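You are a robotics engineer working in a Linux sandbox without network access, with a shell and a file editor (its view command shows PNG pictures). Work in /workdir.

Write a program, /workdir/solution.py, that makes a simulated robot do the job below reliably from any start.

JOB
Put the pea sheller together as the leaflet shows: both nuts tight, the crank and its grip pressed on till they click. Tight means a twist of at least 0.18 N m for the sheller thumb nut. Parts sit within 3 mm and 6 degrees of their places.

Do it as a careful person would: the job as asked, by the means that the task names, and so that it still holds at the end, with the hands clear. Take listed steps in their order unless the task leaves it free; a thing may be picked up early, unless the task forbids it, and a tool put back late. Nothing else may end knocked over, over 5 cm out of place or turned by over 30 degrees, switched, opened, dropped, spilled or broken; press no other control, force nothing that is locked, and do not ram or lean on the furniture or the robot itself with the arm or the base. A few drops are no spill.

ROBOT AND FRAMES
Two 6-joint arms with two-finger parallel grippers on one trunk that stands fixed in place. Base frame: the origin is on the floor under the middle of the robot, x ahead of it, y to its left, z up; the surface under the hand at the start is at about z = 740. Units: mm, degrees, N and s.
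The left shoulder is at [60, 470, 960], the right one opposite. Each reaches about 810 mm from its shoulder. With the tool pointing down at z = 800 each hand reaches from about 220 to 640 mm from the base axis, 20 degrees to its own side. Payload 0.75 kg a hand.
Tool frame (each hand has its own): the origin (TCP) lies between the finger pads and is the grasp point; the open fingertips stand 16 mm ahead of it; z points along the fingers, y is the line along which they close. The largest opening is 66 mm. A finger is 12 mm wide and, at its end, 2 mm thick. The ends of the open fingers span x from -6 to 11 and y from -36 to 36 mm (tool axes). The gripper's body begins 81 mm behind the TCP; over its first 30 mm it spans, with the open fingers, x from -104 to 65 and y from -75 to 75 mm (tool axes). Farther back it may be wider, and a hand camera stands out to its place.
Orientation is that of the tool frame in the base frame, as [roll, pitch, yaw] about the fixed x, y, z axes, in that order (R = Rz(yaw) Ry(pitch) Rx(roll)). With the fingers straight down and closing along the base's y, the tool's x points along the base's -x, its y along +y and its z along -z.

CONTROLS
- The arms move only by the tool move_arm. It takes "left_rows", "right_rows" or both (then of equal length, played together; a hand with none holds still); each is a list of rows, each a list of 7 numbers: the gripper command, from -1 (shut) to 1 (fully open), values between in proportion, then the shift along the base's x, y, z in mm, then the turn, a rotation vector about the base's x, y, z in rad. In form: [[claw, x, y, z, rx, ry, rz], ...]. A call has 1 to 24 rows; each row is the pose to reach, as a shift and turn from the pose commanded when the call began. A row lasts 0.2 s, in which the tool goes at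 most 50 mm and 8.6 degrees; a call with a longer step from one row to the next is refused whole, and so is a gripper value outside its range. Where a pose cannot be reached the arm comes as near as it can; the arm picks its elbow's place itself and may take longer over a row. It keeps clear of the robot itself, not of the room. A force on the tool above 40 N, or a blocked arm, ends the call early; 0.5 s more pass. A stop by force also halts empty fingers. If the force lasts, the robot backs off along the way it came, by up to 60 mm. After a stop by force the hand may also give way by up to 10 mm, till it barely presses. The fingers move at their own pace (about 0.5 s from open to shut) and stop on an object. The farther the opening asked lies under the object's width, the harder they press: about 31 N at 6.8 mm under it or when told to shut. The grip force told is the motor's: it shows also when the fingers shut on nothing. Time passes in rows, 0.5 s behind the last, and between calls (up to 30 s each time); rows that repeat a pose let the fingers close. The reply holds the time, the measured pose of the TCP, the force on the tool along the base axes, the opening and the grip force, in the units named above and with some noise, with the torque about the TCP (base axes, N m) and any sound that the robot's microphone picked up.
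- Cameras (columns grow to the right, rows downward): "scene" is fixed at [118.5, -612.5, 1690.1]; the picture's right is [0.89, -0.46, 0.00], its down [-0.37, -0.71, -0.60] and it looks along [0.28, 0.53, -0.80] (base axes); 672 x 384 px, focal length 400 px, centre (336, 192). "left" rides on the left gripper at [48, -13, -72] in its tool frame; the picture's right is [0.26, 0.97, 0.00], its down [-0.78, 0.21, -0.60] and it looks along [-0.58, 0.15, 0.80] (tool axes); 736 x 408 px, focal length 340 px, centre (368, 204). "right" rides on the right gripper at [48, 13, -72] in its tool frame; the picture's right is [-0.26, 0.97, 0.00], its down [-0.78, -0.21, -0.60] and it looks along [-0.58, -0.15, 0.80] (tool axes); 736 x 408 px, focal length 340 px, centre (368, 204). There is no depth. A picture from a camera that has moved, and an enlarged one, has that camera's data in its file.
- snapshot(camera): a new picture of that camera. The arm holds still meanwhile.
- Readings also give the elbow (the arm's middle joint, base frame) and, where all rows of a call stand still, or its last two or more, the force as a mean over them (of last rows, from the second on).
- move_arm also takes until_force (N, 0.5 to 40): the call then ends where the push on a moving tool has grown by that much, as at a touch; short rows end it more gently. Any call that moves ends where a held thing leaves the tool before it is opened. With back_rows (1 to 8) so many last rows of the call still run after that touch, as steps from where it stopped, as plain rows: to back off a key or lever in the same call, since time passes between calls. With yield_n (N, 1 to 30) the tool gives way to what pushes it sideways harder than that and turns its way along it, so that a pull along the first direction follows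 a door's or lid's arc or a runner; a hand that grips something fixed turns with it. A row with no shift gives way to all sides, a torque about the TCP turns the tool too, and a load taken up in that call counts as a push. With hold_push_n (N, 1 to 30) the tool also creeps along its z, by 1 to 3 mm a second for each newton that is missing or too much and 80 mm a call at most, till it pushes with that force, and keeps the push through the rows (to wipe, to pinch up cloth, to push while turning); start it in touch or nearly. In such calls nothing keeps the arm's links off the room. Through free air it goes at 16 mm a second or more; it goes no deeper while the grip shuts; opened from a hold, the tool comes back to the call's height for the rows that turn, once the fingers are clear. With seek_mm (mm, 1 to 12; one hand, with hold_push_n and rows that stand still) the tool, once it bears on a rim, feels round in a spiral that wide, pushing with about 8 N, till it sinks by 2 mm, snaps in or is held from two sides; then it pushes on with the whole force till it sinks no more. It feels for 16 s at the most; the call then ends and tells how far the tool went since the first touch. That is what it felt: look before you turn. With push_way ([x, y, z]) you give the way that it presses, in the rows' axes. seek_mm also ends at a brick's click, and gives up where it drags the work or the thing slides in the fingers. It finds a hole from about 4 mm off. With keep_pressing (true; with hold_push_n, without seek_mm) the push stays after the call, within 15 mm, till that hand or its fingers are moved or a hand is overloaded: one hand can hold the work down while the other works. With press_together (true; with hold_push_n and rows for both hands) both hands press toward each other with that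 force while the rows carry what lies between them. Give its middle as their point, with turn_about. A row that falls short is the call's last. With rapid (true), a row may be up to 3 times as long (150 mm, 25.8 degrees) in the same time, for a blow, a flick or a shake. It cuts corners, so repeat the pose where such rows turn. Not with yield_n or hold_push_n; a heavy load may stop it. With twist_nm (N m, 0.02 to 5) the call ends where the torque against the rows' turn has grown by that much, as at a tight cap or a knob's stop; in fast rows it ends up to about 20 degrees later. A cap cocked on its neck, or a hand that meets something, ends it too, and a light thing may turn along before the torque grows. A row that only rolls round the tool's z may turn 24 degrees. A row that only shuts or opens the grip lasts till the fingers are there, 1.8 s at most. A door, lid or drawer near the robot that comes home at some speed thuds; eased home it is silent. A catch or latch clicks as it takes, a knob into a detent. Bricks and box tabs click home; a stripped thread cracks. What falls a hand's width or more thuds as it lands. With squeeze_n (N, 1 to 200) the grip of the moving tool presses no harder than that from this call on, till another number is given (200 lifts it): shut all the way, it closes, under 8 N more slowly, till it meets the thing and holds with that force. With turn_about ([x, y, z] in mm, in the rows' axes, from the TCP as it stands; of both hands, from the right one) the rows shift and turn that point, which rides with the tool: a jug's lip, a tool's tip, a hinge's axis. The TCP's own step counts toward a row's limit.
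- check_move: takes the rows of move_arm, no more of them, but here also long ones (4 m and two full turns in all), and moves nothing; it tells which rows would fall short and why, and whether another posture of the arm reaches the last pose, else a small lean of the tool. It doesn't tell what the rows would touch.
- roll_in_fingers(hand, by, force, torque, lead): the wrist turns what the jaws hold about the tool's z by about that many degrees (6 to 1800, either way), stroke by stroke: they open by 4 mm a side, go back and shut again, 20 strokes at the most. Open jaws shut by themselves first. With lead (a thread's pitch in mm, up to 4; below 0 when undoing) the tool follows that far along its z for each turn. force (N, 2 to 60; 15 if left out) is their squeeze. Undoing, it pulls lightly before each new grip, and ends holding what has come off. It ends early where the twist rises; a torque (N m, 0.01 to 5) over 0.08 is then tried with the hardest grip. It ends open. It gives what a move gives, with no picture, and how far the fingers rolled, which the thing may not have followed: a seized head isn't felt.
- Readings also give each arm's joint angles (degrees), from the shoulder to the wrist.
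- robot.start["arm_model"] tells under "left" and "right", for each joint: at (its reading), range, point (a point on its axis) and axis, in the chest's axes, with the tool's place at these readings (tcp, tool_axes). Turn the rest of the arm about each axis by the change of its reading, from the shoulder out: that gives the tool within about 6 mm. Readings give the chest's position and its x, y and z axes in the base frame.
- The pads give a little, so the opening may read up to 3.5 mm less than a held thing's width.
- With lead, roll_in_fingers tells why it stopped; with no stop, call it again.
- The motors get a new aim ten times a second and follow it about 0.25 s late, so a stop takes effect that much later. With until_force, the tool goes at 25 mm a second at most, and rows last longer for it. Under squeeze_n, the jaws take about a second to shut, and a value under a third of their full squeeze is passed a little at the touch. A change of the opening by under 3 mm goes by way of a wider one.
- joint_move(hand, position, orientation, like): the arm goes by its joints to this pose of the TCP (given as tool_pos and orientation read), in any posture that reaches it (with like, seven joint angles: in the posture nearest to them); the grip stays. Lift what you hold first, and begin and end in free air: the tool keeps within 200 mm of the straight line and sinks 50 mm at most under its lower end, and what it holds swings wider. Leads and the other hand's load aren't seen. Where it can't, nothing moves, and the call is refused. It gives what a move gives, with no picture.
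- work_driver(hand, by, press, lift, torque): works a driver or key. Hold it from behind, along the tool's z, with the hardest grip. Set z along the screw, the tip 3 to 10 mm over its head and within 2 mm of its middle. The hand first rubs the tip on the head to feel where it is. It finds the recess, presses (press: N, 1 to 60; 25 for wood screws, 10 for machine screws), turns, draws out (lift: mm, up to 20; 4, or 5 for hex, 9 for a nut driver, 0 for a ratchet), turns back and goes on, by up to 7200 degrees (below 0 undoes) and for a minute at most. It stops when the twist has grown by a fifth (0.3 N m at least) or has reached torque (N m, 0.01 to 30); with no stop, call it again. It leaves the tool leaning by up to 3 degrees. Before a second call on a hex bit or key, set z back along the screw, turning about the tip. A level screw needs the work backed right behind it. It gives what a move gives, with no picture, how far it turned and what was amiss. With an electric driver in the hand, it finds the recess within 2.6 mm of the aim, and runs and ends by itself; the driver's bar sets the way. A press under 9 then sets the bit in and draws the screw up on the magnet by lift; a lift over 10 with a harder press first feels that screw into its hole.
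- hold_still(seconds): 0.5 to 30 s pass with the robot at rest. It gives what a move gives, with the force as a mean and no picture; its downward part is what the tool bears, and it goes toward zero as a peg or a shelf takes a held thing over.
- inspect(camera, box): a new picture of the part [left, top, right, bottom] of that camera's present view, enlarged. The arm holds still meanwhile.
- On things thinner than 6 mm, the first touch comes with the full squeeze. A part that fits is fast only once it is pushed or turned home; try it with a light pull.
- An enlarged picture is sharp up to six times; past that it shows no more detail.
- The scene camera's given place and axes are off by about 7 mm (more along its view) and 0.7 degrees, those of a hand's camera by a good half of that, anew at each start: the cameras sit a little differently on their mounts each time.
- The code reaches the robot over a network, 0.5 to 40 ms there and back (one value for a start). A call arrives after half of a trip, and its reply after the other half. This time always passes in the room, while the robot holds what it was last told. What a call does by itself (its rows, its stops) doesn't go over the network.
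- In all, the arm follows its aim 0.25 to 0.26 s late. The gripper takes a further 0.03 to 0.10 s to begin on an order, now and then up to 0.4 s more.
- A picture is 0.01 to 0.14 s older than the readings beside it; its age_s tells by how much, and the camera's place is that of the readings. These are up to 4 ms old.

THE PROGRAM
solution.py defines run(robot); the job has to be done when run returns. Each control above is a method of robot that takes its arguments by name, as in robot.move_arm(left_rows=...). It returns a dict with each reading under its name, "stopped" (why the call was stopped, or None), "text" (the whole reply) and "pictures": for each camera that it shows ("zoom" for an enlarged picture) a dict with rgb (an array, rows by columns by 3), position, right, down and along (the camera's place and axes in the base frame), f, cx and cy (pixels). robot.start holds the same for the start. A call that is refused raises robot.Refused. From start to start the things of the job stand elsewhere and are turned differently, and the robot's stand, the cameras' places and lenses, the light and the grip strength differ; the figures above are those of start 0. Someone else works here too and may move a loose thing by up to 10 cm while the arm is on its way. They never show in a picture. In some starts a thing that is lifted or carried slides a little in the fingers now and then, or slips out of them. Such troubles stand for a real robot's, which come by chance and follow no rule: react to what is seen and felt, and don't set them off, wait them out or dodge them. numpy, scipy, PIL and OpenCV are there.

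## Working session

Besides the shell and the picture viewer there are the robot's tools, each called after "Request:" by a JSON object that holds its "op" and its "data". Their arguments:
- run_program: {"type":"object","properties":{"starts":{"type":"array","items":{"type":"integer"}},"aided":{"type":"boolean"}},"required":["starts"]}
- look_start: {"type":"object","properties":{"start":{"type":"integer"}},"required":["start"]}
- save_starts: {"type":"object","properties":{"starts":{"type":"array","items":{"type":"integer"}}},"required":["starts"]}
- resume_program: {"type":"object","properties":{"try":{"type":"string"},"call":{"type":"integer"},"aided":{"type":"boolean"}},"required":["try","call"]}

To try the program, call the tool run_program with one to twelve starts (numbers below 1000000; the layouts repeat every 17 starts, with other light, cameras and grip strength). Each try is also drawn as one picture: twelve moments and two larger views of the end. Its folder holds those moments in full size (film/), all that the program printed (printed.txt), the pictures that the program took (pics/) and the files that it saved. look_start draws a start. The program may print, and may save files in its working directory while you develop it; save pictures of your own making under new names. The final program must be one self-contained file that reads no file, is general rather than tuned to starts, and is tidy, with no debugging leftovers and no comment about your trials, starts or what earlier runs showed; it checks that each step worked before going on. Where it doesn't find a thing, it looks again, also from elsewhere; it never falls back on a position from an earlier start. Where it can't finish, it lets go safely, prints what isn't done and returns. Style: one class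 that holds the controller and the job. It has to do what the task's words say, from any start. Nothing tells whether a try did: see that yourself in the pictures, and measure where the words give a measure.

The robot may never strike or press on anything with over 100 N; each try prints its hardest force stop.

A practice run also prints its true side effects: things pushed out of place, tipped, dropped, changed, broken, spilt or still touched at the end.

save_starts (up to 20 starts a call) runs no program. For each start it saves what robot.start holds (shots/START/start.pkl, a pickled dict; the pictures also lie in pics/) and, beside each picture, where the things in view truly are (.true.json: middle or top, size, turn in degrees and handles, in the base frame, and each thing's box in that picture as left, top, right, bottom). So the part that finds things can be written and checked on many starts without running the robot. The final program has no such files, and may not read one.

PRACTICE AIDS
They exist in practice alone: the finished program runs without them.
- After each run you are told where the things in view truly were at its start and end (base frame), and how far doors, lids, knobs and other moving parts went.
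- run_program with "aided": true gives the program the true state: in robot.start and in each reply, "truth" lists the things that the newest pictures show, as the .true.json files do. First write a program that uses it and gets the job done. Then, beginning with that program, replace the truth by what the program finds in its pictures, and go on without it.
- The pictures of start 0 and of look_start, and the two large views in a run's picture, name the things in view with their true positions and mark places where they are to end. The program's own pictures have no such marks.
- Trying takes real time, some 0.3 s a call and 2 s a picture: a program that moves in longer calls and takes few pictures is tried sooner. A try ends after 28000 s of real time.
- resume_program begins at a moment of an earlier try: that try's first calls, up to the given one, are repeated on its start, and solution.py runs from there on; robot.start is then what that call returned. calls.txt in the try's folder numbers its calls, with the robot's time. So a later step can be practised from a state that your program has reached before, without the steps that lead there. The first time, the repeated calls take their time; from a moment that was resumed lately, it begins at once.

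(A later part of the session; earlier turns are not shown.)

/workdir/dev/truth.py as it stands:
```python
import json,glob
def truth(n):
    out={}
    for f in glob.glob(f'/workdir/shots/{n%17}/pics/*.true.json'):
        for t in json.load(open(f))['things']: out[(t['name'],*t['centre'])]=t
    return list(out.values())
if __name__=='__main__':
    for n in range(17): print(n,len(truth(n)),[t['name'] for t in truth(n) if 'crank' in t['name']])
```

```bash
cd /workdir && cat src/h_grasp.py src/i_handle.py
```

```text
    # ------------------------------------------------------------ choosing grasps

    @staticmethod
    def strain(arm, tools):
        """How awkward each tool pose is for an arm (infinite if it won't do), and the joint angles."""
        joints = np.full(tools.shape[:-2] + (6,), np.nan)
        downward = tools[..., 2, 2] < -0.3
        joints[downward] = arm.inverse(tools[downward])
        slack = arm.slack(joints)
        tilt = np.degrees(np.arccos(np.clip(-tools[..., 2, 2], -1, 1)))
        costs = (tilt / 35) ** 2 + np.maximum(18 - slack, 0) / 6 + np.maximum(np.abs(joints[..., 3]) - 80, 0) / 25
        return np.where(slack > 1, costs, np.inf), joints

    def rate(self, arm, thing, tools, width, exit, gap, tightest=0.0):
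        """The cost of pinching a part with each tool pose, coming and going both empty and with the part."""
        costs, joints = self.strain(arm, tools)
        least = np.full(len(tools), 6.0)
        opened = min(width + 2 * gap, OPENING)
        for back, share, opening in ((0, 0, opened), (15, 0, opened), (STANDOFF, 0, opened), (0, 0.4, width), (0, 1, width)):
            live = np.flatnonzero(np.isfinite(costs))
            more, moved = self.strain(arm, pose(share * exit) @ tools[live] @ pose((0, 0, -back)))
            costs[live] = np.where(np.abs(moved - joints[live]).max(1) < 45, np.maximum(costs[live], more), np.inf)
            moved, live = moved[np.isfinite(costs[live])], live[np.isfinite(costs[live])]
            least[live] = np.minimum(least[live], self.clearance(arm, moved, opening, [thing], alone=True, enough=6))
            costs[least < tightest] = np.inf
        return costs + (6 - least) ** 3 / 30

    def options(self, arm, thing, place, exit=30 * Z, gap=4.0, allowed=True):
        """For each of a part's grasps, the least cost of using it at a place, and the tool pose for that."""
        grasps = thing.kind.grasps
        tools = place @ thing.kind.twins @ np.array([grasp.tool for grasp in grasps])[:, None]
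        widths, costs = np.array([grasp.width for grasp in grasps]), np.full(tools.shape[:2], np.inf)
        for width in np.unique(widths):
            rows = (widths == width) & allowed
            costs[rows] = self.rate(arm, thing, tools[rows].reshape(-1, 4, 4), width, exit, gap).reshape(-1, tools.shape[1])
        turning = np.einsum("ij,cnij->cn", arm.tool[:3, :3], tools[..., :3, :3])
        costs += 0.15 * (3 - turning)
        for tool in [tool for hand, tool in self.mishaps if hand is arm]:
            costs += 2.5 * ((np.abs(tools - tool)[..., :3, :] / (0.2, 0.2, 0.2, 15)).max((2, 3)) < 1)
        return costs.min(1), tools[np.arange(len(tools)), costs.argmin(1)]

    def exit(self, seat):
        """The shift that takes a part from its seat to where it is lined up."""
        return -self.frame[:3, :3] @ seat.way * seat.lift

    def seat_costs(self, thing, seat):
        """For each arm, the cost of setting a part in its seat with each grasp."""
        ways = np.array([grasp.tool[:3, 2] for grasp in thing.kind.grasps])
        allowed = ways[:, 2] < (-0.45 if thing.kind in (CRANK, GRIP) else 2)
        return {arm: self.options(arm, thing, self.frame @ seat.place, self.exit(seat), 2.5, allowed)[0] for arm in self.arms}

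    def spots(self, thing, up, keep_out=()):
        """Some poses in which a part could be put down on level ground, clear of everything; most near the frame."""
        shape, middle = thing.shape, np.mean([self.furniture[arm.name + " board"][1][:3, 3] for arm in self.arms], axis=0)
        random = np.random.default_rng(round(self.reply["t"]))
        rotations = random.choice(thing.kind.attitudes([up], 15), 3000)
        centres = np.c_[random.uniform(self.top[0, 0] + 35, middle[0] + 125, 3000),
                        middle[1] + 430 * random.uniform(-1, 1, 3000) * random.uniform(0.3, 1, 3000), np.zeros(3000)]
        points = (shape.points[::1 + len(shape.points) // 60] - shape.centre) @ np.swapaxes(rotations, 1, 2) + centres[:, None]
        levels = self.ground(np.concatenate([points + (x, y, 0) for x in (-7, 7) for y in (-7, 7)], 1))
        lift = np.outer(levels[:, 0] - ((shape.corners - shape.centre) @ up).min(), Z)
        around = self.bodies([thing]) + [body for name, body in self.furniture.items() if "board" not in name]
        free = ((np.ptp(levels, axis=1) == 0) & (points[..., 0].min(1) > self.top[0, 0] + 20)
                & (self.room(points + lift[:, None], np.zeros(points.shape[1]), around + list(keep_out), 16) >= 16))
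        return np.array([pose(centre - rotation @ shape.centre, rotation)
                         for centre, rotation in zip((centres + lift)[free], rotations[free])][:2000 // max(len(thing.kind.twins), 4)])

    def rough_costs(self, arm, kind, places, costs):
        """For each place, the least of costs plus strain over the grasps, with no regard to clearance."""
        tools = np.array([grasp.tool for grasp in kind.grasps])
        upright = (places[0] @ kind.twins @ tools[:, None])[..., 2, 2].min(1) < -0.6
        least = np.full(len(places), np.inf)
        for k in [k for k in np.argsort(costs) if upright[k] and np.isfinite(costs[k])][:50]:
            least = np.minimum(least, costs[k] + self.strain(arm, places[:, None] @ kind.twins @ tools[k])[0].min(1))
        return least

    def plan(self, thing, goal=None, keep_out=(), patience=4.0):
        """The next move of a part: arm, grasp, tool pose to take it, and a spot to put it down, if any.

        Goal holds the costs at the seat.  The part is put down on the way only if that saves more than patience."""
        thing.square()
        kind, goal, plans = thing.kind, goal or {}, []
        base = np.array([grasp.cost for grasp in kind.grasps])
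        picks = {arm: self.options(arm, thing, thing.pose) for arm in self.arms}
        righting = np.array([(kind.twins @ grasp.tool)[:, :3, 2] @ kind.ups[0] for grasp in kind.grasps]).min(1) < -0.7

        def offer(arm, costs, spot=None):
            totals = base + picks[arm][0] + costs
            plans.append((totals.min(), Plan(arm, kind.grasps[totals.argmin()], picks[arm][1][totals.argmin()], spot)))

        for arm in goal:
            offer(arm, goal[arm])
        for up in kind.ups:
            if any(cost < patience + (4 if up is kind.ups[0] else 16) for cost, _ in plans):
                break
            places = self.spots(thing, up, keep_out)
            if not len(places):
                continue
            handy = np.min([self.rough_costs(arm, kind, places, np.where(righting, base, np.inf))
                            for arm in self.arms if not goal or np.isfinite(goal[arm]).any()] + [np.full(len(places), 15)], axis=0)
            onward = 14 + handy + np.linalg.norm(places[:, :3, 3] - (self.frame if goal else thing.pose)[:3, 3], axis=1) / 60
            finish = np.min([onward] + [self.rough_costs(arm, kind, places, base + goal[arm]) for arm in goal], axis=0)
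            for arm in self.arms:
                totals = self.rough_costs(arm, kind, places, base + picks[arm][0]) + finish + onward / 10
                for tried, k in enumerate(k for k in np.argsort(totals)[:30] if np.isfinite(totals[k])):
                    if tried >= 8 and (up is not kind.ups[0] or patience + totals[k] > min(cost for cost, _ in plans) - 2):
                        break
                    rest = min([onward[k]] + [(base + costs + self.options(other, thing, places[k], allowed=np.isfinite(costs))[0]).min()
                                              for other, costs in goal.items()])
                    offer(arm, patience + rest + self.options(arm, thing, places[k], allowed=np.isfinite(picks[arm][0]))[0], places[k])
        cost, best = min(plans, key=lambda pair: pair[0], default=(np.inf, None))
        if not np.isfinite(cost):
            self.lose(thing, thing.centre)
            raise Setback("no grasp reaches the " + thing.kind.name)
        return best

    # ------------------------------------------------------------ taking a part and putting it down

    def overlook(self, arm, thing, tool):
        """Takes the camera, turned as in that tool pose if it can be, to where it sees the whole part."""
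        camera, screens = tool @ arm.mount, self.screens(thing)
        distance = 110 + 1.8 * thing.shape.radius
        for more in (0, 40, 80):
            eye = thing.centre - camera[:3, :3] @ unit((0, -0.23, 1)) * (distance + more)
            joints = arm.inverse(pose(eye, camera[:3, :3]) @ inv(arm.mount))
            if (arm.slack(joints) > 1 and self.clearance(arm, joints)[0] > 12
                    and (thing.seat is not None or self.in_sight(eye, thing.centre, screens))):
                break
        else:
            joints = self.lookout(arm, thing.centre, distance + 70, screens=screens if thing.seat is None else ())
        if joints is None:
            raise Setback("the %s can't be looked at" % thing.kind.name)
        self.travel(arm, joints)

    def lose(self, thing, point):
        """Forgets where a part lies, but notes where to look for it first."""
        self.things.remove(thing)
        self.haunts.append(np.r_[point[:2], self.table])

    def prepare(self, thing, **wishes):
        """Plans a part's next move, and plans it again on a close look with the hand that is to take it."""
        plan = self.plan(thing, **wishes)
        for _ in range(3):
            arm, before = plan.arm, thing.centre
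            self.park(self.other(arm))
            self.fingers(arm, OPENING)
            self.overlook(arm, thing, plan.tool)
            if not self.examine(thing, self.close_up(arm, thing)):
                self.lose(thing, before)
                raise Setback("the %s isn't where it was" % thing.kind.name)
            plan = self.plan(thing, **wishes)
            if plan.arm is arm and np.linalg.norm(thing.centre - before) < 15:
                return plan
        self.park(self.other(plan.arm))
        return plan

    def reach_in(self, arm, tool):
        """Takes the open fingers the last way to a tool pose; tells whether they got there."""
        self.straight(arm, tool @ pose((0, 0, -22)), 0.3)
        self.settle(arm, tool @ pose((0, 0, -22)), way=tool[:3, 2], across=1.2, along=3, degrees=2)
        self.straight(arm, tool, 0.15, free=False)
        return (np.linalg.norm((arm.tool - tool)[:3, 3]) < 7.5
                and self.settle(arm, tool, across=1.5, along=1.2, degrees=2.5, tries=5))

    def back_off(self, arm):
        """Draws the hand back along the fingers, as far as the arm allows."""
        path = arm.trace(self.between(arm.tool, arm.tool @ pose((0, 0, -STANDOFF)), 4), arm.joints)
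        if len(path):
            self.follow(arm, path, 0.25, free=False)

    def pick(self, thing, plan):
        arm, tool, width = plan.arm, plan.tool, plan.grasp.width
        joints = arm.inverse(tool)
        gap = next((gap for gap in (7, 5.5) if self.clearance(arm, joints, width + 2 * gap, [thing], True)[0] > 3), 4)
        self.fingers(arm, width + 2 * gap)
        self.travel(arm, arm.inverse(tool @ pose((0, 0, -STANDOFF))))
        hold = inv(tool) @ thing.pose
        view = self.close_up(arm, thing)
        fit = view.fit(thing.shape, thing.pose, thing.covariance + spread(0.5, 0.8), self.screens(thing))
        if fit.length > 40 and fit.score < 0.3:
            raise Setback("the %s has moved" % thing.kind.name)
        if fit.score > 0.45:
            ray = thing.centre - view.eye
            thing.pose = shifted(fit.pose, 0.5 * ray * (thing.centre - apply(fit.pose, thing.shape.centre))[2] / ray[2])
        tool = thing.pose @ inv(hold)
        if not self.reach_in(arm, tool):
            self.back_off(arm)
            raise Setback("the fingers met something on the way to the " + thing.kind.name)
        arm.hold = inv(nudge(np.eye(4), offset(tool, arm.tool) * (0, 1, 0, 1, 0, 1))) @ hold
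        self.fingers(arm, 0)
        if abs(arm.width + 0.8 - width) > min(3.5, 0.6 * width):
            self.fingers(arm, width + 2 * gap)
            self.back_off(arm)
            raise Setback("the fingers didn't close on the %s as they should" % thing.kind.name)
        arm.load, arm.pinched = thing, arm.width
        self.straight(arm, shifted(tool, 30 * Z), 0.25, free=False)

    def gauge(self, arm):
        """Measures how the part sits in the fingers, in which it may have slid or turned."""
        thing, pad = arm.load, pose((3.5, 0, 10))
        self.check_load(arm)
        thing.pose = arm.tool @ arm.hold
        view = self.close_up(arm, thing)
        tool = view.fingers[0][1]
        about, firm = adjoint(inv(arm.hold) @ pad), 0.25 if thing.kind.vague else 1
        snug, slid = (about @ spread(firm * np.array(degrees), mm) @ about.T
                      for degrees, mm in (((1.2, 3, 1.5), (1.2, 0.4, 1.2)), ((1.5, 8, 2), (3, 0.4, 3))))
        best = first = view.fit(thing.shape, tool @ arm.hold, snug, rounds=12)
        for enough, turns in ((0.75, (0, -12, 12)), (0.45, (-25, 25, -40, 40, -55, 55))):
            for x, z, degrees in itertools.product((0, -4, 4), (0, -4, 4, 8), turns) if best.score < enough else ():
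                fit = view.fit(thing.shape, tool @ pad @ pose((x, 0, z), turn(Y, firm * degrees)) @ inv(pad) @ arm.hold, slid)
                if fit.score > max(best.score, first.score + 0.1) and fit.length > 0.5 * first.length:
                    best = fit
        if best.score < 0.3:
            raise Setback("the %s isn't seen in the fingers as it should be" % thing.kind.name)
        arm.hold = inv(tool) @ best.pose
        return best

    def check_load(self, arm):
        """Notices by the opening that the part has slipped out."""
        if arm.width < max(0.4 * arm.pinched, arm.pinched - 12):
            thing, arm.load = arm.load, None
            self.lose(thing, arm.tool[:3, 3])
            raise Setback("the %s has left the fingers" % thing.kind.name)

    def bring(self, arm, place, exit, gap):
        """Carries the load to where it is lined up with a place; gives the twin that it is to take there."""
        thing = arm.load
        costs = self.rate(arm, thing, place @ thing.kind.twins @ inv(arm.hold), arm.width, exit, gap, -1.5)
        if not np.isfinite(costs).any():
            raise Setback("as it is held, the %s can't be set down there" % thing.kind.name)
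        twin = thing.kind.twins[costs.argmin()]
        self.travel(arm, arm.inverse(shifted(place @ twin @ inv(arm.hold), exit)), 0.8)
        self.check_load(arm)
        return twin

    def push(self, arm, tool, way, most):
        """Moves to a tool pose and, where the hand falls short, aims up to most mm beyond; gives what is lacking."""
        self.straight(arm, tool, 0.12, free=False)
        beyond = 0.0
        while (short := (tool - arm.tool)[:3, 3] @ way) > 1 and beyond < most:
            beyond = min(beyond + max(short, 2), most)
            self.follow(arm, arm.inverse(shifted(tool, beyond * way)), 0.12, free=False)
        return short

    def release(self, arm, gap):
        thing = arm.load
        self.check_load(arm)
        self.relax(arm)
        thing.pose, thing.covariance, thing.view = arm.tool @ arm.hold, spread(3, 2), None
        arm.load = None
        self.fingers(arm, arm.width + 1 + 2 * gap)
        self.back_off(arm)

    def put_down(self, arm, place):
        self.gauge(arm)
        twin = self.bring(arm, place, 30 * Z, 4)
        self.gauge(arm)
        tool = place @ twin @ inv(arm.hold)
        self.straight(arm, shifted(tool, 8 * Z), 0.3)
        self.settle(arm, shifted(tool, 8 * Z), across=2.5, along=2, degrees=2, tries=3)
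        if self.push(arm, shifted(tool, -1.0 * Z), -Z, 2) > 6:
            self.straight(arm, shifted(tool, 30 * Z), 0.25, free=False)
            raise Setback("something lies where the %s was to go" % arm.load.kind.name)
        self.release(arm, 4)

    def set_aside(self, arm):
        """Puts the load down wherever that is easiest; if it can't be measured in the hand, by feel."""
        thing = arm.load
        for up in thing.kind.ups:
            try:
                self.gauge(arm)
                places = self.spots(thing, up)
                costs = self.strain(arm, places[:, None] @ thing.kind.twins @ inv(arm.hold))[0].min(1)
                costs += np.linalg.norm(places[:, :3, 3] - arm.tool[:3, 3], axis=1) / 150
                for place in places[np.argsort(costs)[:12]]:
                    if np.isfinite(self.rate(arm, thing, place @ thing.kind.twins @ inv(arm.hold), arm.width, 30 * Z, 4)).any():
                        return self.put_down(arm, place)
            except Setback:
                if arm.load is None:
                    return
        cells = self.cells()
        cells = cells[(cells[:, 0] > self.top[0, 0] + 60) & (np.abs(cells[:, 1] - self.frame[1, 3]) < 450)]
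        tools = np.array([pose(cell + Z * (thing.shape.radius + 50), np.diag([-1., 1, -1])) for cell in cells])
        space = self.room(cells[:, None] + 15 * Z, np.zeros(1), self.bodies() + [self.furniture[arm.name + " rim"]], 100)
        tool = tools[np.argmin(self.strain(arm, tools)[0] - space / 5)]
        self.travel(arm, arm.inverse(tool))
        for height in np.arange(tool[2, 3], self.ground(tool[:3, 3]) + 15, -6):
            if self.push(arm, shifted(tool, (height - tool[2, 3]) * Z), -Z, 2) > 3.5:
                break
        self.release(arm, 8)
        self.lose(thing, tool[:3, 3])

    # ------------------------------------------------------------ setting a part in its seat

    def feed(self, arm, tool, way, stages):
        """Moves the load to so many mm before a tool pose, stage by stage, circling lightly wherever it bears."""
        around = swing(Z, way)
        for left in stages:
            goal = shifted(tool, -way * left)
            short, last = self.push(arm, goal, way, 2), left == stages[-1] != stages[0]
            for radius in (2,) if last else (2, 3, 4):
                if short > 2.8:
                    circle = [shifted(goal, way + around @ turn(Z, a) @ X * radius) for a in range(0, 361, 30)]
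                    self.follow(arm, arm.inverse(np.array(circle + [goal])), 0.15, free=False)
                    short = (goal - arm.tool)[:3, 3] @ way
            self.check_load(arm)
            if short > (5.5 if last else 2.8):
                return False
        return True

    def insert(self, arm, seat, stages):
        """Lines the load up with its seat, as one camera sees both, and feeds it in; gives the tool pose that seats it."""
        self.gauge(arm)
        twin = self.bring(arm, self.frame @ seat.place, self.exit(seat), 2.5)
        for attempt in range(5):
            seen = self.check_frame(arm)
            if seat.kind is GRIP:
                self.sight_crank(arm, seen)
            self.gauge(arm)
            tool, way = seen @ seat.place @ twin @ inv(arm.hold), seen[:3, :3] @ seat.way
            above = shifted(tool, -way * (seat.mouth + 5))
            self.straight(arm, above, 0.25)
            self.settle(arm, above, apply(arm.hold @ inv(twin), (0, 0, 0)), way, degrees=np.clip(35 / arm.load.shape.radius, 0.5, 1.2))
            if self.feed(arm, tool, way, stages):
                return tool
            self.straight(arm, shifted(tool, self.exit(seat)), 0.2, free=False)
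        raise Setback("the %s won't go into its seat" % seat.kind.name)

    def misfit(self, arm, seat):
        """Fits a part at its seat in a new picture; gives the fit and how far off it is, as a twist in the seat's axes."""
        thing = seat.thing
        seen = self.check_frame(arm)
        if seat.kind in (CRANK, GRIP):
            self.sight_crank(arm, seen)
        place, way = seen @ seat.place, np.r_[0, 0, 0, seat.way @ seat.place[:3, :3]]
        view, others = self.close_up(arm, thing), self.bodies([thing])
        best = first = view.fit(thing.shape, place, spread(2, 1) + 9 * np.outer(way, way), others, reach=3, rounds=12)
        for high in np.arange(4, seat.mouth + 5, 4) if first.score < 0.6 else ():
            fit = view.fit(thing.shape, nudge(place, -high * way), spread(5, 2), others, reach=3, rounds=12)
            if fit.score > max(best.score, first.score + 0.15) and fit.length > 0.5 * first.length:
                best = fit
        return best, offset(place, best.pose)

    def verify(self, seat):
        """Looks, if need be from several sides, whether a part sits in its seat; if not, it counts as loose again."""
        thing = seat.thing
        thing.pose = self.frame @ seat.place
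        arm, fits = self.nearest(thing.pose), []
        for azimuth in (None, -100, 20, 170):
            if azimuth is None:
                self.overlook(arm, thing, arm.tool)
            elif (posture := self.lookout(arm, thing.centre, 150 + 1.8 * thing.shape.radius, 35, azimuth * arm.side)) is not None:
                self.travel(arm, posture)
            fit, error = self.misfit(arm, seat)
            if fit.score > 0.42 and np.linalg.norm(error[3:]) < 4.5 and np.degrees(np.linalg.norm(error[:3])) < 6:
                return
            fits.append(fit)
        best = max(fits, key=lambda fit: fit.score)
        thing.seat, seat.thing = None, None
        thing.pose, thing.covariance, thing.view = best.pose, spread(3, 2), None
        if best.score < 0.42:
            self.lose(thing, thing.centre)
        raise Setback("the %s doesn't sit in its seat" % seat.kind.name)
```

```bash
cd /workdir && cat src/j_job.py; cat dev/dbg.py dev/full.py dev/off.py dev/sh.py dev/e13.py build.py
```

```text
    # ------------------------------------------------------------ bringing the frame within reach

    def grounded(self, place):
        """Whether the frame or its crank would touch a board there."""
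        outline = apply(place, [(x, y, 5) for x, y in [*itertools.product((-85, 85), (-105, 105)), (150, 0)]])
        return self.room(outline[None], np.zeros(5), [self.furniture[arm.name + " board"] for arm in self.arms])[0] < 2

    def berth(self):
        """Where the frame should stand: both studs under a hand that points straight down, the crank's side free."""
        middle = np.mean([self.furniture[arm.name + " board"][1][1, 3] for arm in self.arms])
        facing = 90 * np.sign(heading(self.frame[:3, 0]))
        nuts = np.mean([thing.centre for thing in self.things if thing.kind is NUT] or [self.arms[0].shoulder], axis=0)
        nearer = min(self.arms, key=lambda arm: np.linalg.norm(arm.shoulder - nuts))

        def cost(place):
            studs = apply(place, [(x, 20, 0) for x in (-62, 62)])
            excess = {arm: np.maximum(np.linalg.norm((studs - arm.shoulder)[:, :2], axis=1) - 535, 0) for arm in self.arms}
            return (np.sum(np.min(list(excess.values()), axis=0) ** 2) / 10 + min(excess[nearer].max(), 60) + abs(place[1, 3]) / 10
                    + 500 * self.grounded(place) + 3 * max(abs(wrapped(heading(place[:3, 0]) - facing)) - 12, 0)
                    + 30 * (place is not self.frame))

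        x = max(self.top[0, 0] + 85, 345)
        return min([self.frame] + [pose((x, middle + y, self.table), turn(Z, facing)) for y in range(-75, 76, 5)], key=cost)

    def towing(self, arm, frames, pins):
        """Ways for an arm to keep hold of one of those guide pins while the frame takes those poses: cost and tool poses."""
        turns = frames[:, :3, :3] @ frames[0, :3, :3].T
        tools = []
        for pin, follows, yaw, tilt in itertools.product(pins, (0, 1), range(0, 360, 20), range(-45, 46, 15)):
            rotations = (turns if follows else np.eye(3)[None]) @ turn(Z, yaw) @ turn(Y, 180 + tilt)
            tools.append(np.tile(np.eye(4), (len(frames), 1, 1)))
            tools[-1][:, :3, :3], tools[-1][:, :3, 3] = rotations, frames[:, :3] @ np.r_[pin, 1] - rotations @ (3.5, 0, 10)
        tools = np.array(tools)
        costs, joints = self.strain(arm, tools)
        costs = np.where(np.abs(np.diff(joints, axis=1)).max((1, 2)) < 15, costs.max(1), np.inf)
        for k in (len(frames) - 1, len(frames) // 2, 0):
            self.frame, live = frames[k], np.isfinite(costs)
            costs[live] = np.maximum(costs[live], self.rate(arm, None, tools[live, k], 10, 0 * Z, 3))
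        return [(costs[k], tools[k]) for k in np.argsort(costs)[:100] if np.isfinite(costs[k])]

    def trailing(self, pin, shift):
        """The poses that the frame takes as it trails behind one pin; its friction acts about 70 mm from its middle."""
        frames, count = [self.frame], 2 + int(np.linalg.norm(shift) / 6)
        for _ in range(count):
            lever = frames[-1][:3, :3] @ pin * (1, 1, 0)
            rotation = rot(np.cross(lever, shift / count) / (70 ** 2 + lever @ lever)) @ frames[-1][:3, :3]
            frames.append(pose(apply(frames[-1], pin) + shift / count - rotation @ pin, rotation))
        return np.array(frames)

    def tow_plan(self, goal):
        """The frame's poses and the tool poses that slide it toward the goal, with both hands if both reach it."""
        frames = np.array([self.frame, *self.between(self.frame, goal, 6)])
        left, right = self.arms
        while len(frames) > 2:
            pairs = itertools.product(*(self.towing(arm, frames, PINS[PINS[:, 0] * arm.side * frames[-1, 1, 0] > 0]) for arm in self.arms))
            for (_, ours), (_, theirs) in sorted(pairs, key=lambda pair: pair[0][0] + pair[1][0]):
                some = [0, len(frames) // 2, -1]
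                if self.apart(*self.arm_balls(left, left.inverse(ours[some]), 16), right, right.inverse(theirs[some]), 16).min() > 35:
                    return frames, {left: ours, right: theirs}
            frames = frames[:len(frames) // 2 + 1]
        ways = []
        for arm, pin, share in itertools.product(self.arms, PINS, (0.5, 0.8)):
            frames = self.trailing(pin, share * (apply(goal, pin) - apply(self.frame, pin)))
            remaining = np.linalg.norm(apply(frames[-1], PINS) - apply(goal, PINS), axis=1).mean()
            ways += [(cost + remaining / 8 + 20 * self.grounded(frames[-1]), frames, {arm: tools})
                     for cost, tools in self.towing(arm, frames, [pin])[:1]]
        if not ways:
            raise Setback("no hand reaches the frame")
        return min(ways, key=lambda way: way[0])[1:]

    def tow(self, frames, paths):
        """Slides the frame over the table by its guide pins."""
        for arm in self.arms:
            if arm not in paths:
                self.park(arm)
        for arm, tools in paths.items():
            self.fingers(arm, 16)
            self.travel(arm, arm.inverse(tools[0] @ pose((0, 0, -STANDOFF))))
            self.reach_in(arm, self.check_frame(arm) @ inv(frames[0]) @ tools[0])
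        try:
            for arm in paths:
                self.fingers(arm, 0)
            if any(abs(arm.width - 5.2) > 2.5 for arm in paths):
                raise Setback("a hand missed its pin")
            self.doubt_frame(*((3, 6) if len(paths) == 2 else (8, 10)))
            self.play({arm: arm.aims(arm.inverse(tools))[0] for arm, tools in paths.items()}, 0.15)
            lags = {arm: np.clip((tools[-1] - arm.tool)[:3, 3] * (1, 1, 0), -12, 12) for arm, tools in paths.items()}
            self.play({arm: arm.aims(arm.inverse(shifted(paths[arm][-1], lag))[None])[0] for arm, lag in lags.items()}, 0.1)
            meant, reached = ([apply(tool, (3.5, 0, 10)) for tool in tools]
                              for tools in zip(*((tools[-1], arm.tool) for arm, tools in paths.items())))
            rotation = turn(Z, heading(reached[-1] - reached[0]) - heading(meant[-1] - meant[0]))
            self.frame = pose((np.mean(reached, 0) - rotation @ np.mean(meant, 0)) * (1, 1, 0), rotation) @ frames[-1] @ inv(frames[0]) @ self.frame
        finally:
            self.relax(*paths)
            for arm in paths:
                self.fingers(arm, 16)
            for arm in paths:
                self.back_off(arm)
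        for arm in paths:
            self.check_frame(arm)

    def site_frame(self):
        """Clears the frame's way and draws it to where the hands can work on it from above."""
        for _ in range(16):
            goal = self.berth()
            if np.linalg.norm(offset(self.frame, goal) * (100, 100, 100, 1, 1, 1)) < 12:
                return
            try:
                frames, paths = self.tow_plan(goal)
                lane = [(FRAME.shape, place) for place in [*frames[3::4], frames[-1], *self.between(frames[-1], goal, 25)]]
                in_way = [thing for thing in self.things if thing.seat is None
                          and self.room(thing.corners[None], np.zeros(len(thing.corners)), lane)[0] < 8]
                if in_way:
                    plan = self.prepare(in_way[0], keep_out=lane)
                    self.pick(in_way[0], plan)
                    self.put_down(plan.arm, plan.spot)
                else:
                    self.tow(frames, paths)
            except Setback as setback:
                self.recover(setback)
        raise Setback("the frame couldn't be drawn within reach")

    # ------------------------------------------------------------ tightening a nut

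    def over_nut(self, arm, place, height, wrist):
        """The tool pose that pinches a nut from straight above, at that height over its place and that wrist angle."""
        tool = pose(apply(place, (0, 0, 11.3 + 9.2 + height)), np.diag([-1., 1, -1]))
        return tool @ spin(Z, wrist - arm.inverse(tool)[5]) @ pose((-1, 0, 0))

    def tighten(self, seat):
        """Screws a nut down, stroke by stroke, till it withstands the twist twice running."""
        place = self.frame @ seat.place
        arm = min(self.arms, key=lambda arm: self.strain(arm, self.over_nut(arm, place, STANDOFF, 0)[None])[0][0])
        self.park(self.other(arm))
        self.fingers(arm, NUT_OPENING)
        self.travel(arm, arm.inverse(self.over_nut(arm, place, 35, -STROKE / 2)))
        place = self.check_frame(arm) @ seat.place
        height, firm = seat.proud, False
        self.reach_in(arm, self.over_nut(arm, place, height, -STROKE / 2))
        try:
            for _ in range(14):
                self.fingers(arm, 0)
                if abs(arm.width - 25.5) > 3:
                    raise Setback("the fingers didn't close on the thumb nut as they should")
                before = arm.joints[5]
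                if firm:
                    if self.roll(arm, 60, 5, twist_nm=1.5 * TIGHT) or self.reply[arm.name + "_moment"][2] > TIGHT:
                        return
                    firm = False
                else:
                    firm = (self.roll(arm, STROKE / 2 - before, sink=1.0, twist_nm=0.9 * TIGHT)
                            or self.reply[arm.name + "_moment"][2] > 0.8 * TIGHT)
                height = max(height - (arm.joints[5] - before) / 360, 0)
                if firm:
                    self.relax(arm)
                self.fingers(arm, NUT_OPENING)
                self.settle(arm, self.over_nut(arm, place, height, arm.joints[5]), across=2.5, along=5, degrees=4, tries=2)
                self.roll(arm, -STROKE / 2 - arm.joints[5])
                self.settle(arm, self.over_nut(arm, place, height, arm.joints[5]), across=1.3, along=2.2, degrees=2.5, tries=4)
            raise Setback("the thumb nut doesn't get tight")
        finally:
            self.relax(arm)
            self.fingers(arm, NUT_OPENING)
            self.back_off(arm)
            self.doubt_frame(1, 2)

    # ------------------------------------------------------------ pressing a part on

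    def press_home(self, arm, seat, tool):
        """Pushes the load on toward a tool pose, a little harder each time, till it is heard to snap in.

        If nothing is heard, a light pull tells whether it is fast all the same."""
        way = self.frame[:3, :3] @ seat.way
        self.doubt_frame(1, 2)
        for beyond in range(0, 22, 3):
            if not self.snapped:
                self.follow(arm, arm.inverse(shifted(tool, beyond * way)), 0.12, free=False)
        if not self.snapped:
            self.relax(arm)
            pressed = arm.tool
            self.straight(arm, shifted(pressed, -12 * way), 0.12, free=False)
            if (pressed - arm.tool)[:3, 3] @ way > 7:
                self.straight(arm, shifted(tool, self.exit(seat)), 0.2, free=False)
                raise Setback("the %s didn't click" % seat.kind.name)

    def sight_crank(self, arm, seen):
        """The crank turns with its roller: moves its seat and that of its grip to where it is seen to hang."""
        (crank,), (grip,) = self.steps[-2:]
        crank.thing.pose = place = seen @ crank.place
        view = self.close_up(arm, crank.thing)
        others = self.bodies([crank.thing]) + ([] if arm.load is None else [(arm.load.shape, arm.tool @ arm.hold)])
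        fits = [view.fit(CRANK.shape, place @ spin(Z, a), spread((0.3, 0.3, 6), (0.3, 0.3, 0.7)), others)
                for a in (0, -5, 5, -10, 10, -16, 16, -24, 24)]
        best = max(fits, key=lambda fit: fit.score)
        if best.score > 0.45 and best.length > 40:
            change = crank.place @ pose(rotation=rot(offset(place, best.pose)[2] * Z)) @ inv(crank.place)
            crank.place, grip.place = change @ crank.place, change @ grip.place
        return best

    # ------------------------------------------------------------ the job

    def mount(self, arm, seat):
        """Sets the load in its seat and lets go."""
        thing, self.snapped = arm.load, False
        stages = [left for left in seat.mouth - np.array([6, 13, 30, 50, 68]) if left > seat.proud + 3]
        tool = self.insert(arm, seat, stages + [seat.proud - 0.5])
        if seat.kind in (CRANK, GRIP):
            self.press_home(arm, seat, tool)
        self.release(arm, 2.5)
        thing.seat, seat.thing = seat, thing

    def fit_part(self, seat, moves):
        """Makes one move with a part for that seat: into the seat, or to a spot from which it can get there."""
        loose = [thing for thing in self.things if thing.kind is seat.kind and thing.seat is None]
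        if not loose:
            return self.search()
        thing = min(loose, key=lambda thing: np.linalg.norm(thing.centre - (self.frame @ seat.place)[:3, 3]))
        plan = self.prepare(thing, goal=self.seat_costs(thing, seat), patience=4 + 3 * moves)
        self.mishaps.append((plan.arm, plan.tool))
        self.pick(thing, plan)
        self.mishaps.pop()
        if plan.spot is None:
            self.mount(plan.arm, seat)
        else:
            self.put_down(plan.arm, plan.spot)

    def recover(self, setback):
        """Frees the hands, makes sure of the frame, and looks for what got lost."""
        print("setback:", setback)
        try:
            for arm in self.arms:
                if arm.load is not None:
                    self.set_aside(arm)
            arm = self.nearest(self.frame)
            self.park(self.other(arm))
            self.fingers(arm, OPENING)
            self.find_frame(arm)
            self.search()
        except Setback as another:
            print("setback:", another)

    def install(self, seat):
        """Gets a part into a seat, and makes sure that it sits there."""
        for moves in range(14):
            try:
                if seat.thing is None:
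                    self.fit_part(seat, moves)
                if seat.thing is not None:
                    if seat.kind is NUT:
                        self.tighten(seat)
                    self.verify(seat)
                    seat.done = True
                    return
            except Setback as setback:
                self.recover(setback)
        raise Setback("the %s couldn't be fitted" % seat.kind.name)

    def leave(self):
        """Puts down what the hands hold and takes them clear."""
        for action, arm in itertools.product((self.set_aside, self.park), self.arms):
            try:
                if action == self.park or arm.load is not None:
                    action(arm)
            except Setback as setback:
                print("setback:", setback)

    def work(self):
        try:
            self.survey()
            self.site_frame()
            for seat in itertools.chain(*self.steps):
                self.install(seat)
        except Setback as setback:
            print("stopped:", setback)
        finally:
            self.leave()
        undone = [seat.kind.name for seat in itertools.chain(*self.steps) if not seat.done]
        print("not done: " + ", ".join(undone) if undone else "The pea sheller is put together.")


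def run(robot):
    PeaSheller(robot).work()
import pickle, time, traceback, sys
np.set_printoptions(precision=1,suppress=True,linewidth=200)
OUT=open('o.txt','w')
TRUTHS=[]
class G: calls=0; job=None; truth=None
def log(*a): print(*[round(float(x),2) if isinstance(x,(float,np.floating)) else x for x in a],file=OUT,flush=True)
DEG=np.array([57.3,57.3,57.3,1,1,1])
class Counted:
    def __init__(s,r): s.r=r; s.start=r.start; s.Refused=r.Refused
    def __getattr__(s,n):
        f=getattr(s.r,n)
        def g(**k):
            G.calls+=1; r=f(**k)
            if r.get('truth') and r.get('pictures'): G.truth=r['truth']; TRUTHS.append((G.calls,r['truth']))
            return r
        return g
def light(v): return dict(pic=dict(rgb=cv2.imencode('.jpg',v.rgb,[cv2.IMWRITE_JPEG_QUALITY,95,cv2.IMWRITE_JPEG_SAMPLING_FACTOR,cv2.IMWRITE_JPEG_SAMPLING_FACTOR_444])[1],f=v.f,cx=v.middle[0]+.5,cy=v.middle[1]+.5),camera=v.camera,tool=v.fingers[0][1],wood=v.wood)
MOVES=[]; SHOTS=[]
def wrap(name,after=None,before=None):
    f=getattr(PeaSheller,name)
    def g(self,*a,**k):
        x=before(self,*a,**k) if before else None
        r=f(self,*a,**k)
        if after: after(self,r,x,*a,**k)
        return r
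    setattr(PeaSheller,name,g)
def now(j): return '[%d %.0fs]'%(G.calls,j.reply['t'])
def tilt(T): return round(angle(T[:3,2],Z),1)
def _f(j,r,x,arm,path,pace=1.0,free=True,**o): MOVES.append(dict(h=arm.name,q0=x[0],a0=x[1],sag=x[2],path=np.atleast_2d(path)[-2:],q1=arm.joints,a1=arm.aim.copy(),off=arm.offsets,free=free,load=arm.load.kind.name if arm.load else None,force=arm.force,t=j.reply['t'],call=G.calls))
wrap('follow',_f,lambda j,arm,*a,**k:(arm.joints,arm.aim.copy(),arm.sag.copy()))
def _l(j,v,x,arm,point=None,field=None):
    fr=sys._getframe(2); by=[]
    while fr and len(by)<3:
        if fr.f_code.co_name not in ('g','close_up'): by.append(fr.f_code.co_name)
        fr=fr.f_back
    v.index=len(SHOTS); SHOTS.append(dict(light(v),h=arm.name,point=point,width=arm.width,t=j.reply['t'],call=G.calls,by=by,q=arm.told_joints,frame=j.frame,fits=[],hold=arm.hold,load=arm.load.kind.name if arm.load else None))
wrap('look',_l)
_fit=View.fit
NAMES={id(k.shape):k.name for k in KIT+[FRAME]}
def fit(self,shape,place,*a,**k):
    r=_fit(self,shape,place,*a,**k); G.fit=r; G.view=getattr(self,'index',None)
    if G.view is not None and G.view<len(SHOTS) and id(shape) in NAMES: SHOTS[G.view]['fits'].append((NAMES[id(shape)],place,r.pose,r.score,r.length))
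    return r
View.fit=fit
def hook(name,fmt,before=None):
    if hasattr(PeaSheller,name): wrap(name,lambda j,r,x,*a,**k:log(now(j),name,*fmt(j,r,x,*a,**k)),before)
hook('prepare',lambda j,r,x,th,**k:(th.kind.name,r.arm.name,'at',th.centre,'moved',th.centre-x,'tilt',tilt(th.pose),'m',th.merit,'w',r.grasp.width,'way',r.grasp.tool[:3,2],'spot',None if r.spot is None else r.spot[:3,3],'v',len(SHOTS)-1),lambda j,th,**k:th.centre)
hook('pick',lambda j,r,x,th,p:('width',p.arm.width,'fit',G.fit.score,G.fit.length,th.centre-x,'hold-nom',offset(inv(p.arm.hold),inv(inv(p.tool)@G.pose0))*DEG),lambda j,th,p:(setattr(G,'pose0',th.pose),th.centre)[1])
def _gd(j,arm,x):
    pad=pose((3.5,0,10)); return offset(pad,arm.hold@inv(x)@pad)*DEG
hook('gauge',lambda j,r,x,arm:(r.score,round(r.length),'d',_gd(j,arm,x),'w',arm.width,'v',len(SHOTS)-1),lambda j,arm:arm.hold)
wrap('sight_frame',lambda j,r,x,arm,*a,**k:log(now(j),'  sight',G.fit.score,round(G.fit.length),None if r is None else (offset(x,r)*DEG),'v',len(SHOTS)-1) if 'leaflet' in j.furniture else None,lambda j,*a,**k:j.frame)
if 0: hook('push',lambda j,r,x,arm,tool,way,most:('short',r,'err',(arm.tool-tool)[:3,3]@j.frame[:3,:3],offset(tool,arm.tool)[:3]*57.3,'F',arm.force,'calls',G.calls-x),lambda j,*a:G.calls)
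wrap('settle',lambda j,r,x,arm,tool,spot=(0,0,10),*a,**k:log(now(j),'  settle',r,(apply(arm.tool,spot)-apply(tool,spot))@j.frame[:3,:3],offset(tool,arm.tool)[:3]*57.3,'n',G.calls-x) if arm.load or not r else None,lambda j,*a,**k:G.calls)
def true_of(j,seat):
    T=G.truth
    if not T: return ''
    T=T.get('things',T) if isinstance(T,dict) else T
    fr=[t for c,x in TRUTHS for t in (x.get('things',x) if isinstance(x,dict) else x) if t['name']=='sheller frame']
    if not fr: return ''
    fr=fr[-1]; F=pose(np.array(fr['centre'])-(0,0,82.5),turn(Z,fr['yaw']))
    want=apply(seat.place,seat.kind.shape.centre); key=seat.kind.name.split()
    c=[(np.linalg.norm(apply(inv(F),t['centre'])-want),t) for t in T if all(k in t['name'] for k in key)]
    if not c: return 'none'
    t=min(c,key=lambda p:p[0])[1]
    return 'TRUE %s yaw %d tilt %d %s'%(apply(inv(F),t['centre'])-want,wrapped(t['yaw']-fr['yaw']),t['tilt'],{k:v for k,v in t.items() if k not in('name','centre','size','yaw','tilt','foot_top_z','box')} or '')
hook('misfit',lambda j,r,x,arm,seat:(seat.kind.name,r[0].score,round(r[0].length),r[1]*DEG,true_of(j,seat),'v',len(SHOTS)-1))
hook('tow',lambda j,r,x,fr,p:(len(p),'from',x[:3,3],heading(x[:3,0]),'goal',fr[-1][:3,3],heading(fr[-1][:3,0]),'got',j.frame[:3,3],heading(j.frame[:3,0])),lambda j,*a:j.frame)
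def _c(j,r,x,control,**k):
    extra=[l for l in r['text'].split('\n') if not l.startswith(('left_','right_','chest','t:','truth')) and 'joints allow' not in l and 'stops so far' not in l]
    if extra: log(now(j),'!!',control,str(extra)[:200])
wrap('call',_c)
def _r(j,s):
    log(now(j),'SETBACK',s,'v',len(SHOTS)-1,[f.name for f in traceback.extract_tb(s.__traceback__) if f.name not in('g',)]); G.press=None; mark(j,'setback')
wrap('recover',before=_r)
_route=PeaSheller.route
def route(j,arm,goal,*a,**k):
    try: return _route(j,arm,goal,*a,**k)
    except Setback:
        log(now(j),'ROUTE',arm.name,list(arm.joints.round(2)),list(goal.round(2)),j.clearance(arm,[arm.joints,goal])); mark(j,'route'); raise
PeaSheller.route=route
wrap('install',before=lambda j,seat:mark(j,seat.kind.name))
wrap('site_frame',before=lambda j:(mark(j,'surveyed'),log('missing',[k.name for k in j.missing()])))
wrap('leave',before=lambda j:mark(j,'leave'))
hook('feed',lambda j,r,x,arm,tool,way,stages:(r,(arm.tool-tool)[:3,3]@j.frame[:3,:3],offset(tool,arm.tool)[:3]*57.3,'calls',G.calls-x),lambda j,*a:G.calls)
hook('roll',lambda j,r,x,arm,deg,*a,**k:(round(deg),r,'J6',arm.joints[5],'at',apply(inv(j.frame),arm.tool[:3,3]),'tilt',180-tilt(arm.tool),'F',arm.force,'M',j.reply[arm.name+'_moment'],'w',arm.width,j.reply[arm.name+'_finger_force']) if deg>0 else ('back',arm.joints[5],apply(inv(j.frame),arm.tool[:3,3])))
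hook('sight_crank',lambda j,r,x,arm,seen:(r.score,r.length,'pin at',j.steps[10][0].place[:3,3],offset(seen@j.steps[9][0].place,r.pose)*DEG,'v',len(SHOTS)-1))
def _p(j,r,x,arm,path,pace=1.0,free=True,**o):
    if getattr(G,'press',None) is not None: log(now(j),'   pressing',(arm.tool-G.press)[:3,3]@j.frame[:3,:3],offset(G.press,arm.tool)[:3]*57.3,'F',arm.force@j.frame[:3,:3],'w',arm.width)
wrap('follow',_p)
wrap('press_home',lambda j,*a:setattr(G,'press',None),lambda j,arm,seat,tool:setattr(G,'press',tool))
def dump(name,x): pickle.dump(x,open(name+".pkl","wb"))
SHAPES=dict(BOARD=BOARD,BOARD_RIM=BOARD_RIM,CRADLES=CRADLES,LEAFLET=LEAFLET)
def freeze(j):
    seats=[s for st in j.steps for s in st]
    th=[dict(name=t.kind.name,pose=t.pose,cov=t.covariance,merit=t.merit,support=t.support,sightings=t.sightings,seat=seats.index(t.seat) if t.seat else None,view=getattr(t.view,'index',None),pic=light(t.view) if t.view is not None and t.seat is None else None) for t in j.things]
    arms=[{k:(j.things.index(v) if k=='load' and v is not None else v) for k,v in vars(a).items()} for a in j.arms]
    furn={k:(next((n for n,x in SHAPES.items() if x is s),None) or [p.corners for p in s.solids],T) for k,(s,T) in j.furniture.items()}
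    rest={k:v for k,v in vars(j).items() if k not in('robot','arms','things','furniture','steps','reply','mishaps')}
    return dict(places=[s.place for s in seats],done=[s.done for s in seats],things=th,arms=arms,furn=furn,rest=rest,calls=G.calls,t=j.reply['t'],start={k:(v if k!='pictures' else {n:dict(p,rgb=cv2.imencode('.png',p['rgb'])[1]) for n,p in v.items() if n!='scene'}) for k,v in j.robot.start.items() if k!='truth'} if G.first else None)
def unshot(s):
    p=dict(s['pic']); p['rgb']=cv2.imdecode(p['rgb'],1); v=View(p,s['camera'],s['wood']); v.fingers=[(finger_shape(round(s.get('width',66),1)),s['tool'])]; return v
def thaw(robot,st,start):
    reply=robot.start; robot.start=dict(start,pictures={n:dict(p,rgb=cv2.imdecode(p['rgb'],1)) for n,p in start['pictures'].items()})
    j=PeaSheller(robot); vars(j).update(st['rest']); K={k.name:k for k in KIT}; seats=[s for x in j.steps for s in x]
    for t in st['things']:
        th=Thing(K[t['name']],t['pose'],t['cov'],unshot(t['pic']) if t['pic'] else None,t['merit'],t['support']); th.sightings=t['sightings']; j.things.append(th)
        if t['seat'] is not None: th.seat=seats[t['seat']]; th.seat.thing=th
    for a,d in zip(j.arms,st['arms']):
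        vars(a).update(d); a.told_joints=d['told_joints']; a.load=None if d['load'] is None else j.things[d['load']]
    j.furniture={k:(SHAPES[s] if isinstance(s,str) else Shape([Piece(c,[(c[0],c[1])]) for c in s],100),T) for k,(s,T) in st['furn'].items()}
    j.furniture['stand']=PeaSheller(robot).furniture['stand']; j.mishaps=[]
    for s,p in zip(seats,st.get('places',())): s.place=p
    for s,d in zip(seats,st.get('done',[s.thing is not None for s in seats])): s.done=d
    j.reply=dict(reply,t=st['t']); G.calls=st['calls']; return j
G.first=True; STATES={}
def mark(j,name):
    st=freeze(j)
    if G.first: STATES['start']=st['start']; G.first=False
    STATES[G.calls]=dict(st,name=name,start=None); log('=====',now(j),name,'cpu %.0f wall %.0f'%(time.process_time()-G.c0,time.time()-G.t0))
def begin(robot,resume=None):
    G.t0,G.c0=time.time(),time.process_time(); robot=Counted(robot)
    if resume:
        S=pickle.load(open('/workdir/runs/%s/states.pkl'%resume[0],'rb')); G.job=thaw(robot,S[resume[1]],S['start']); STATES['start']=S['start']; G.first=False
    else: G.job=PeaSheller(robot)
    return G.job
def finish(j):
    mark(j,'end'); dump('shots',SHOTS); dump('moves',MOVES); dump('states',STATES); dump('truths',TRUTHS)
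def run(robot):
    j=begin(robot)
    try: j.work()
    except Exception: log(traceback.format_exc()); print('CRASH')
    finish(j)
exec(open('/workdir/dev/vis.py').read())
_d=open('/workdir/dev/dbg.py').read()
class G: calls=0; first=False
SHAPES=dict(BOARD=BOARD,BOARD_RIM=BOARD_RIM,CRADLES=CRADLES,LEAFLET=LEAFLET)
exec(_d[_d.index('def unshot'):_d.index('G.first=True; STATES')])
class R0: start={'t':0}
def state(run,call=None):
    S=load('/workdir/runs/'+run,'states')
    if call is None: print({k:v['name'] for k,v in S.items() if k!='start'}); call=max(k for k in S if k!='start')
    return thaw(R0(),S[call],S['start'])
def tilt(T): return round(angle(T[:3,2],Z),1)
# usage: sh.py run idx... ; draws last fit (red) and its start (green)
exec(open('/workdir/dev/vis.py').read())
KINDS['frame']=FRAME
ims=[]; args=sys.argv[1:]; sc=float(os.environ.get('SC',0.6)); nc=int(os.environ.get('NC',3))
for a in args:
    if not a.lstrip('-').isdigit(): S=load('runs/'+a,'shots'); continue
    s=S[int(a)]; v=shot(s); items=[]; txt='%s %s'%(a,s['by'][0])
    if s['fits'] and not os.environ.get('RAW'):
        n,p0,p1,score,l=max(s['fits'],key=lambda f:f[3]); items=[(KINDS[n].shape,p1)]; txt+=' %s %.2f'%(n,score)
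    ims.append(draw(v,items,sc=sc,txt=txt))
sheet(ims,nc)
RESUME=('021_start0',599)
def run(robot):
    j=begin(robot,RESUME)
    try:
        for seat in (j.steps[9][0],j.steps[10][0],j.steps[8][1]):
            if seat.kind is NUT: j.things.remove(max((t for t in j.things if t.kind is NUT),key=lambda t:t.pose[2,2]))
            mark(j,seat.kind.name); j.install(seat)
    except Exception: log(traceback.format_exc())
    finish(j)
import sys,glob
src=''.join(open(f).read() for f in sorted(glob.glob('/workdir/src/*.py')))
for f in sys.argv[1:]: src+='\n\n'+open(f).read()
open('/workdir/solution.py','w').write(src); compile(src,'s','exec'); print(src.count('\n'),'lines')
```

```bash
cd /workdir; cat dev/vis.py dev/sub.py
```

```text
import os; os.environ['OMP_NUM_THREADS']='1'
import pickle,sys,json,glob,time
for _f in sorted(glob.glob('/workdir/src/*.py'))[:1]: pass
exec(compile(''.join(open(f).read() for f in sorted(glob.glob('/workdir/src/*.py'))),'/workdir/solution.py','exec'))
np.set_printoptions(precision=2,suppress=True,linewidth=170)
from PIL import Image
def campose(p): return pose(p['position'],orthonormal(np.array([p['right'],p['down'],p['along']]).T))
def mkview(p): return View(p,campose(p))
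def draw(v,items,others=(),sc=1,flip=True,crop=None,txt=None,gain=1):
    im=cv2.resize(np.clip(v.rgb*float(gain),0,255).astype(np.uint8),None,fx=sc,fy=sc,interpolation=cv2.INTER_CUBIC if sc>=1 else cv2.INTER_AREA).copy()
    cols=[(255,0,0),(0,255,0),(255,255,0),(255,0,255),(0,255,255)]
    for k,(s,T) in enumerate(items):
        P,t,w,_=v.visible(s,T,[o for o in list(others)+list(items) if o[1] is not T],most=5000,fingers=False)
        for u in v.project(apply(T,P)): cv2.circle(im,tuple((((u+.5)*sc-.5)*16).astype(int)),12,cols[k%5],-1,cv2.LINE_AA,4)
    if crop is not None:
        s,T=items[0]; c=(v.project(apply(T,s.centre))*sc).astype(int); im=cv2.getRectSubPix(im,crop,(float(np.clip(c[0],crop[0]/2,max(crop[0]/2,im.shape[1]-crop[0]/2))),float(np.clip(c[1],crop[1]/2,max(crop[1]/2,im.shape[0]-crop[1]/2)))))
    if flip: im=im[::-1,::-1].copy()
    if txt: cv2.putText(im,txt,(3,14),0,0.5,(255,255,255),1,cv2.LINE_AA)
    return im
def sheet(ims,nc,out='/workdir/v/a.png'):
    h=max(i.shape[0] for i in ims); w=max(i.shape[1] for i in ims)
    M=np.zeros((h*((len(ims)+nc-1)//nc),w*nc,3),np.uint8)
    for k,i in enumerate(ims): M[k//nc*h:k//nc*h+i.shape[0],k%nc*w:k%nc*w+i.shape[1]]=i
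    Image.fromarray(M).save(out)
class FakeRobot:
    def __init__(s,n): s.start=pickle.load(open(f'/workdir/shots/{n}/start.pkl','rb'))
KINDS={k.name:k for k in KIT}
def shot(s):
    p=dict(s['pic'])
    if p['rgb'].ndim<3: p['rgb']=cv2.imdecode(p['rgb'],1)
    v=View(p,s['camera'],s.get('wood',(.17,.31))); v.fingers=[(finger_shape(round(s.get('width',66),1)),s['tool'])]; return v
def load(d,n): return pickle.load(open(f'{d}/{n}.pkl','rb'))
exec(open('/workdir/dev/truth.py').read().split('if __name__')[0])
def sub(p,*pairs):
    p='/workdir/'+p; s=open(p).read()
    for a,b in pairs:
        assert a in s,(p,a); s=s.replace(a,b)
    open(p,'w').write(s)
def cut(p,a,b,new):
    p='/workdir/'+p; s=open(p).read(); i=s.index(a); k=s.index(b,i+1) if b else len(s); open(p,'w').write(s[:i]+new+s[k:])
```

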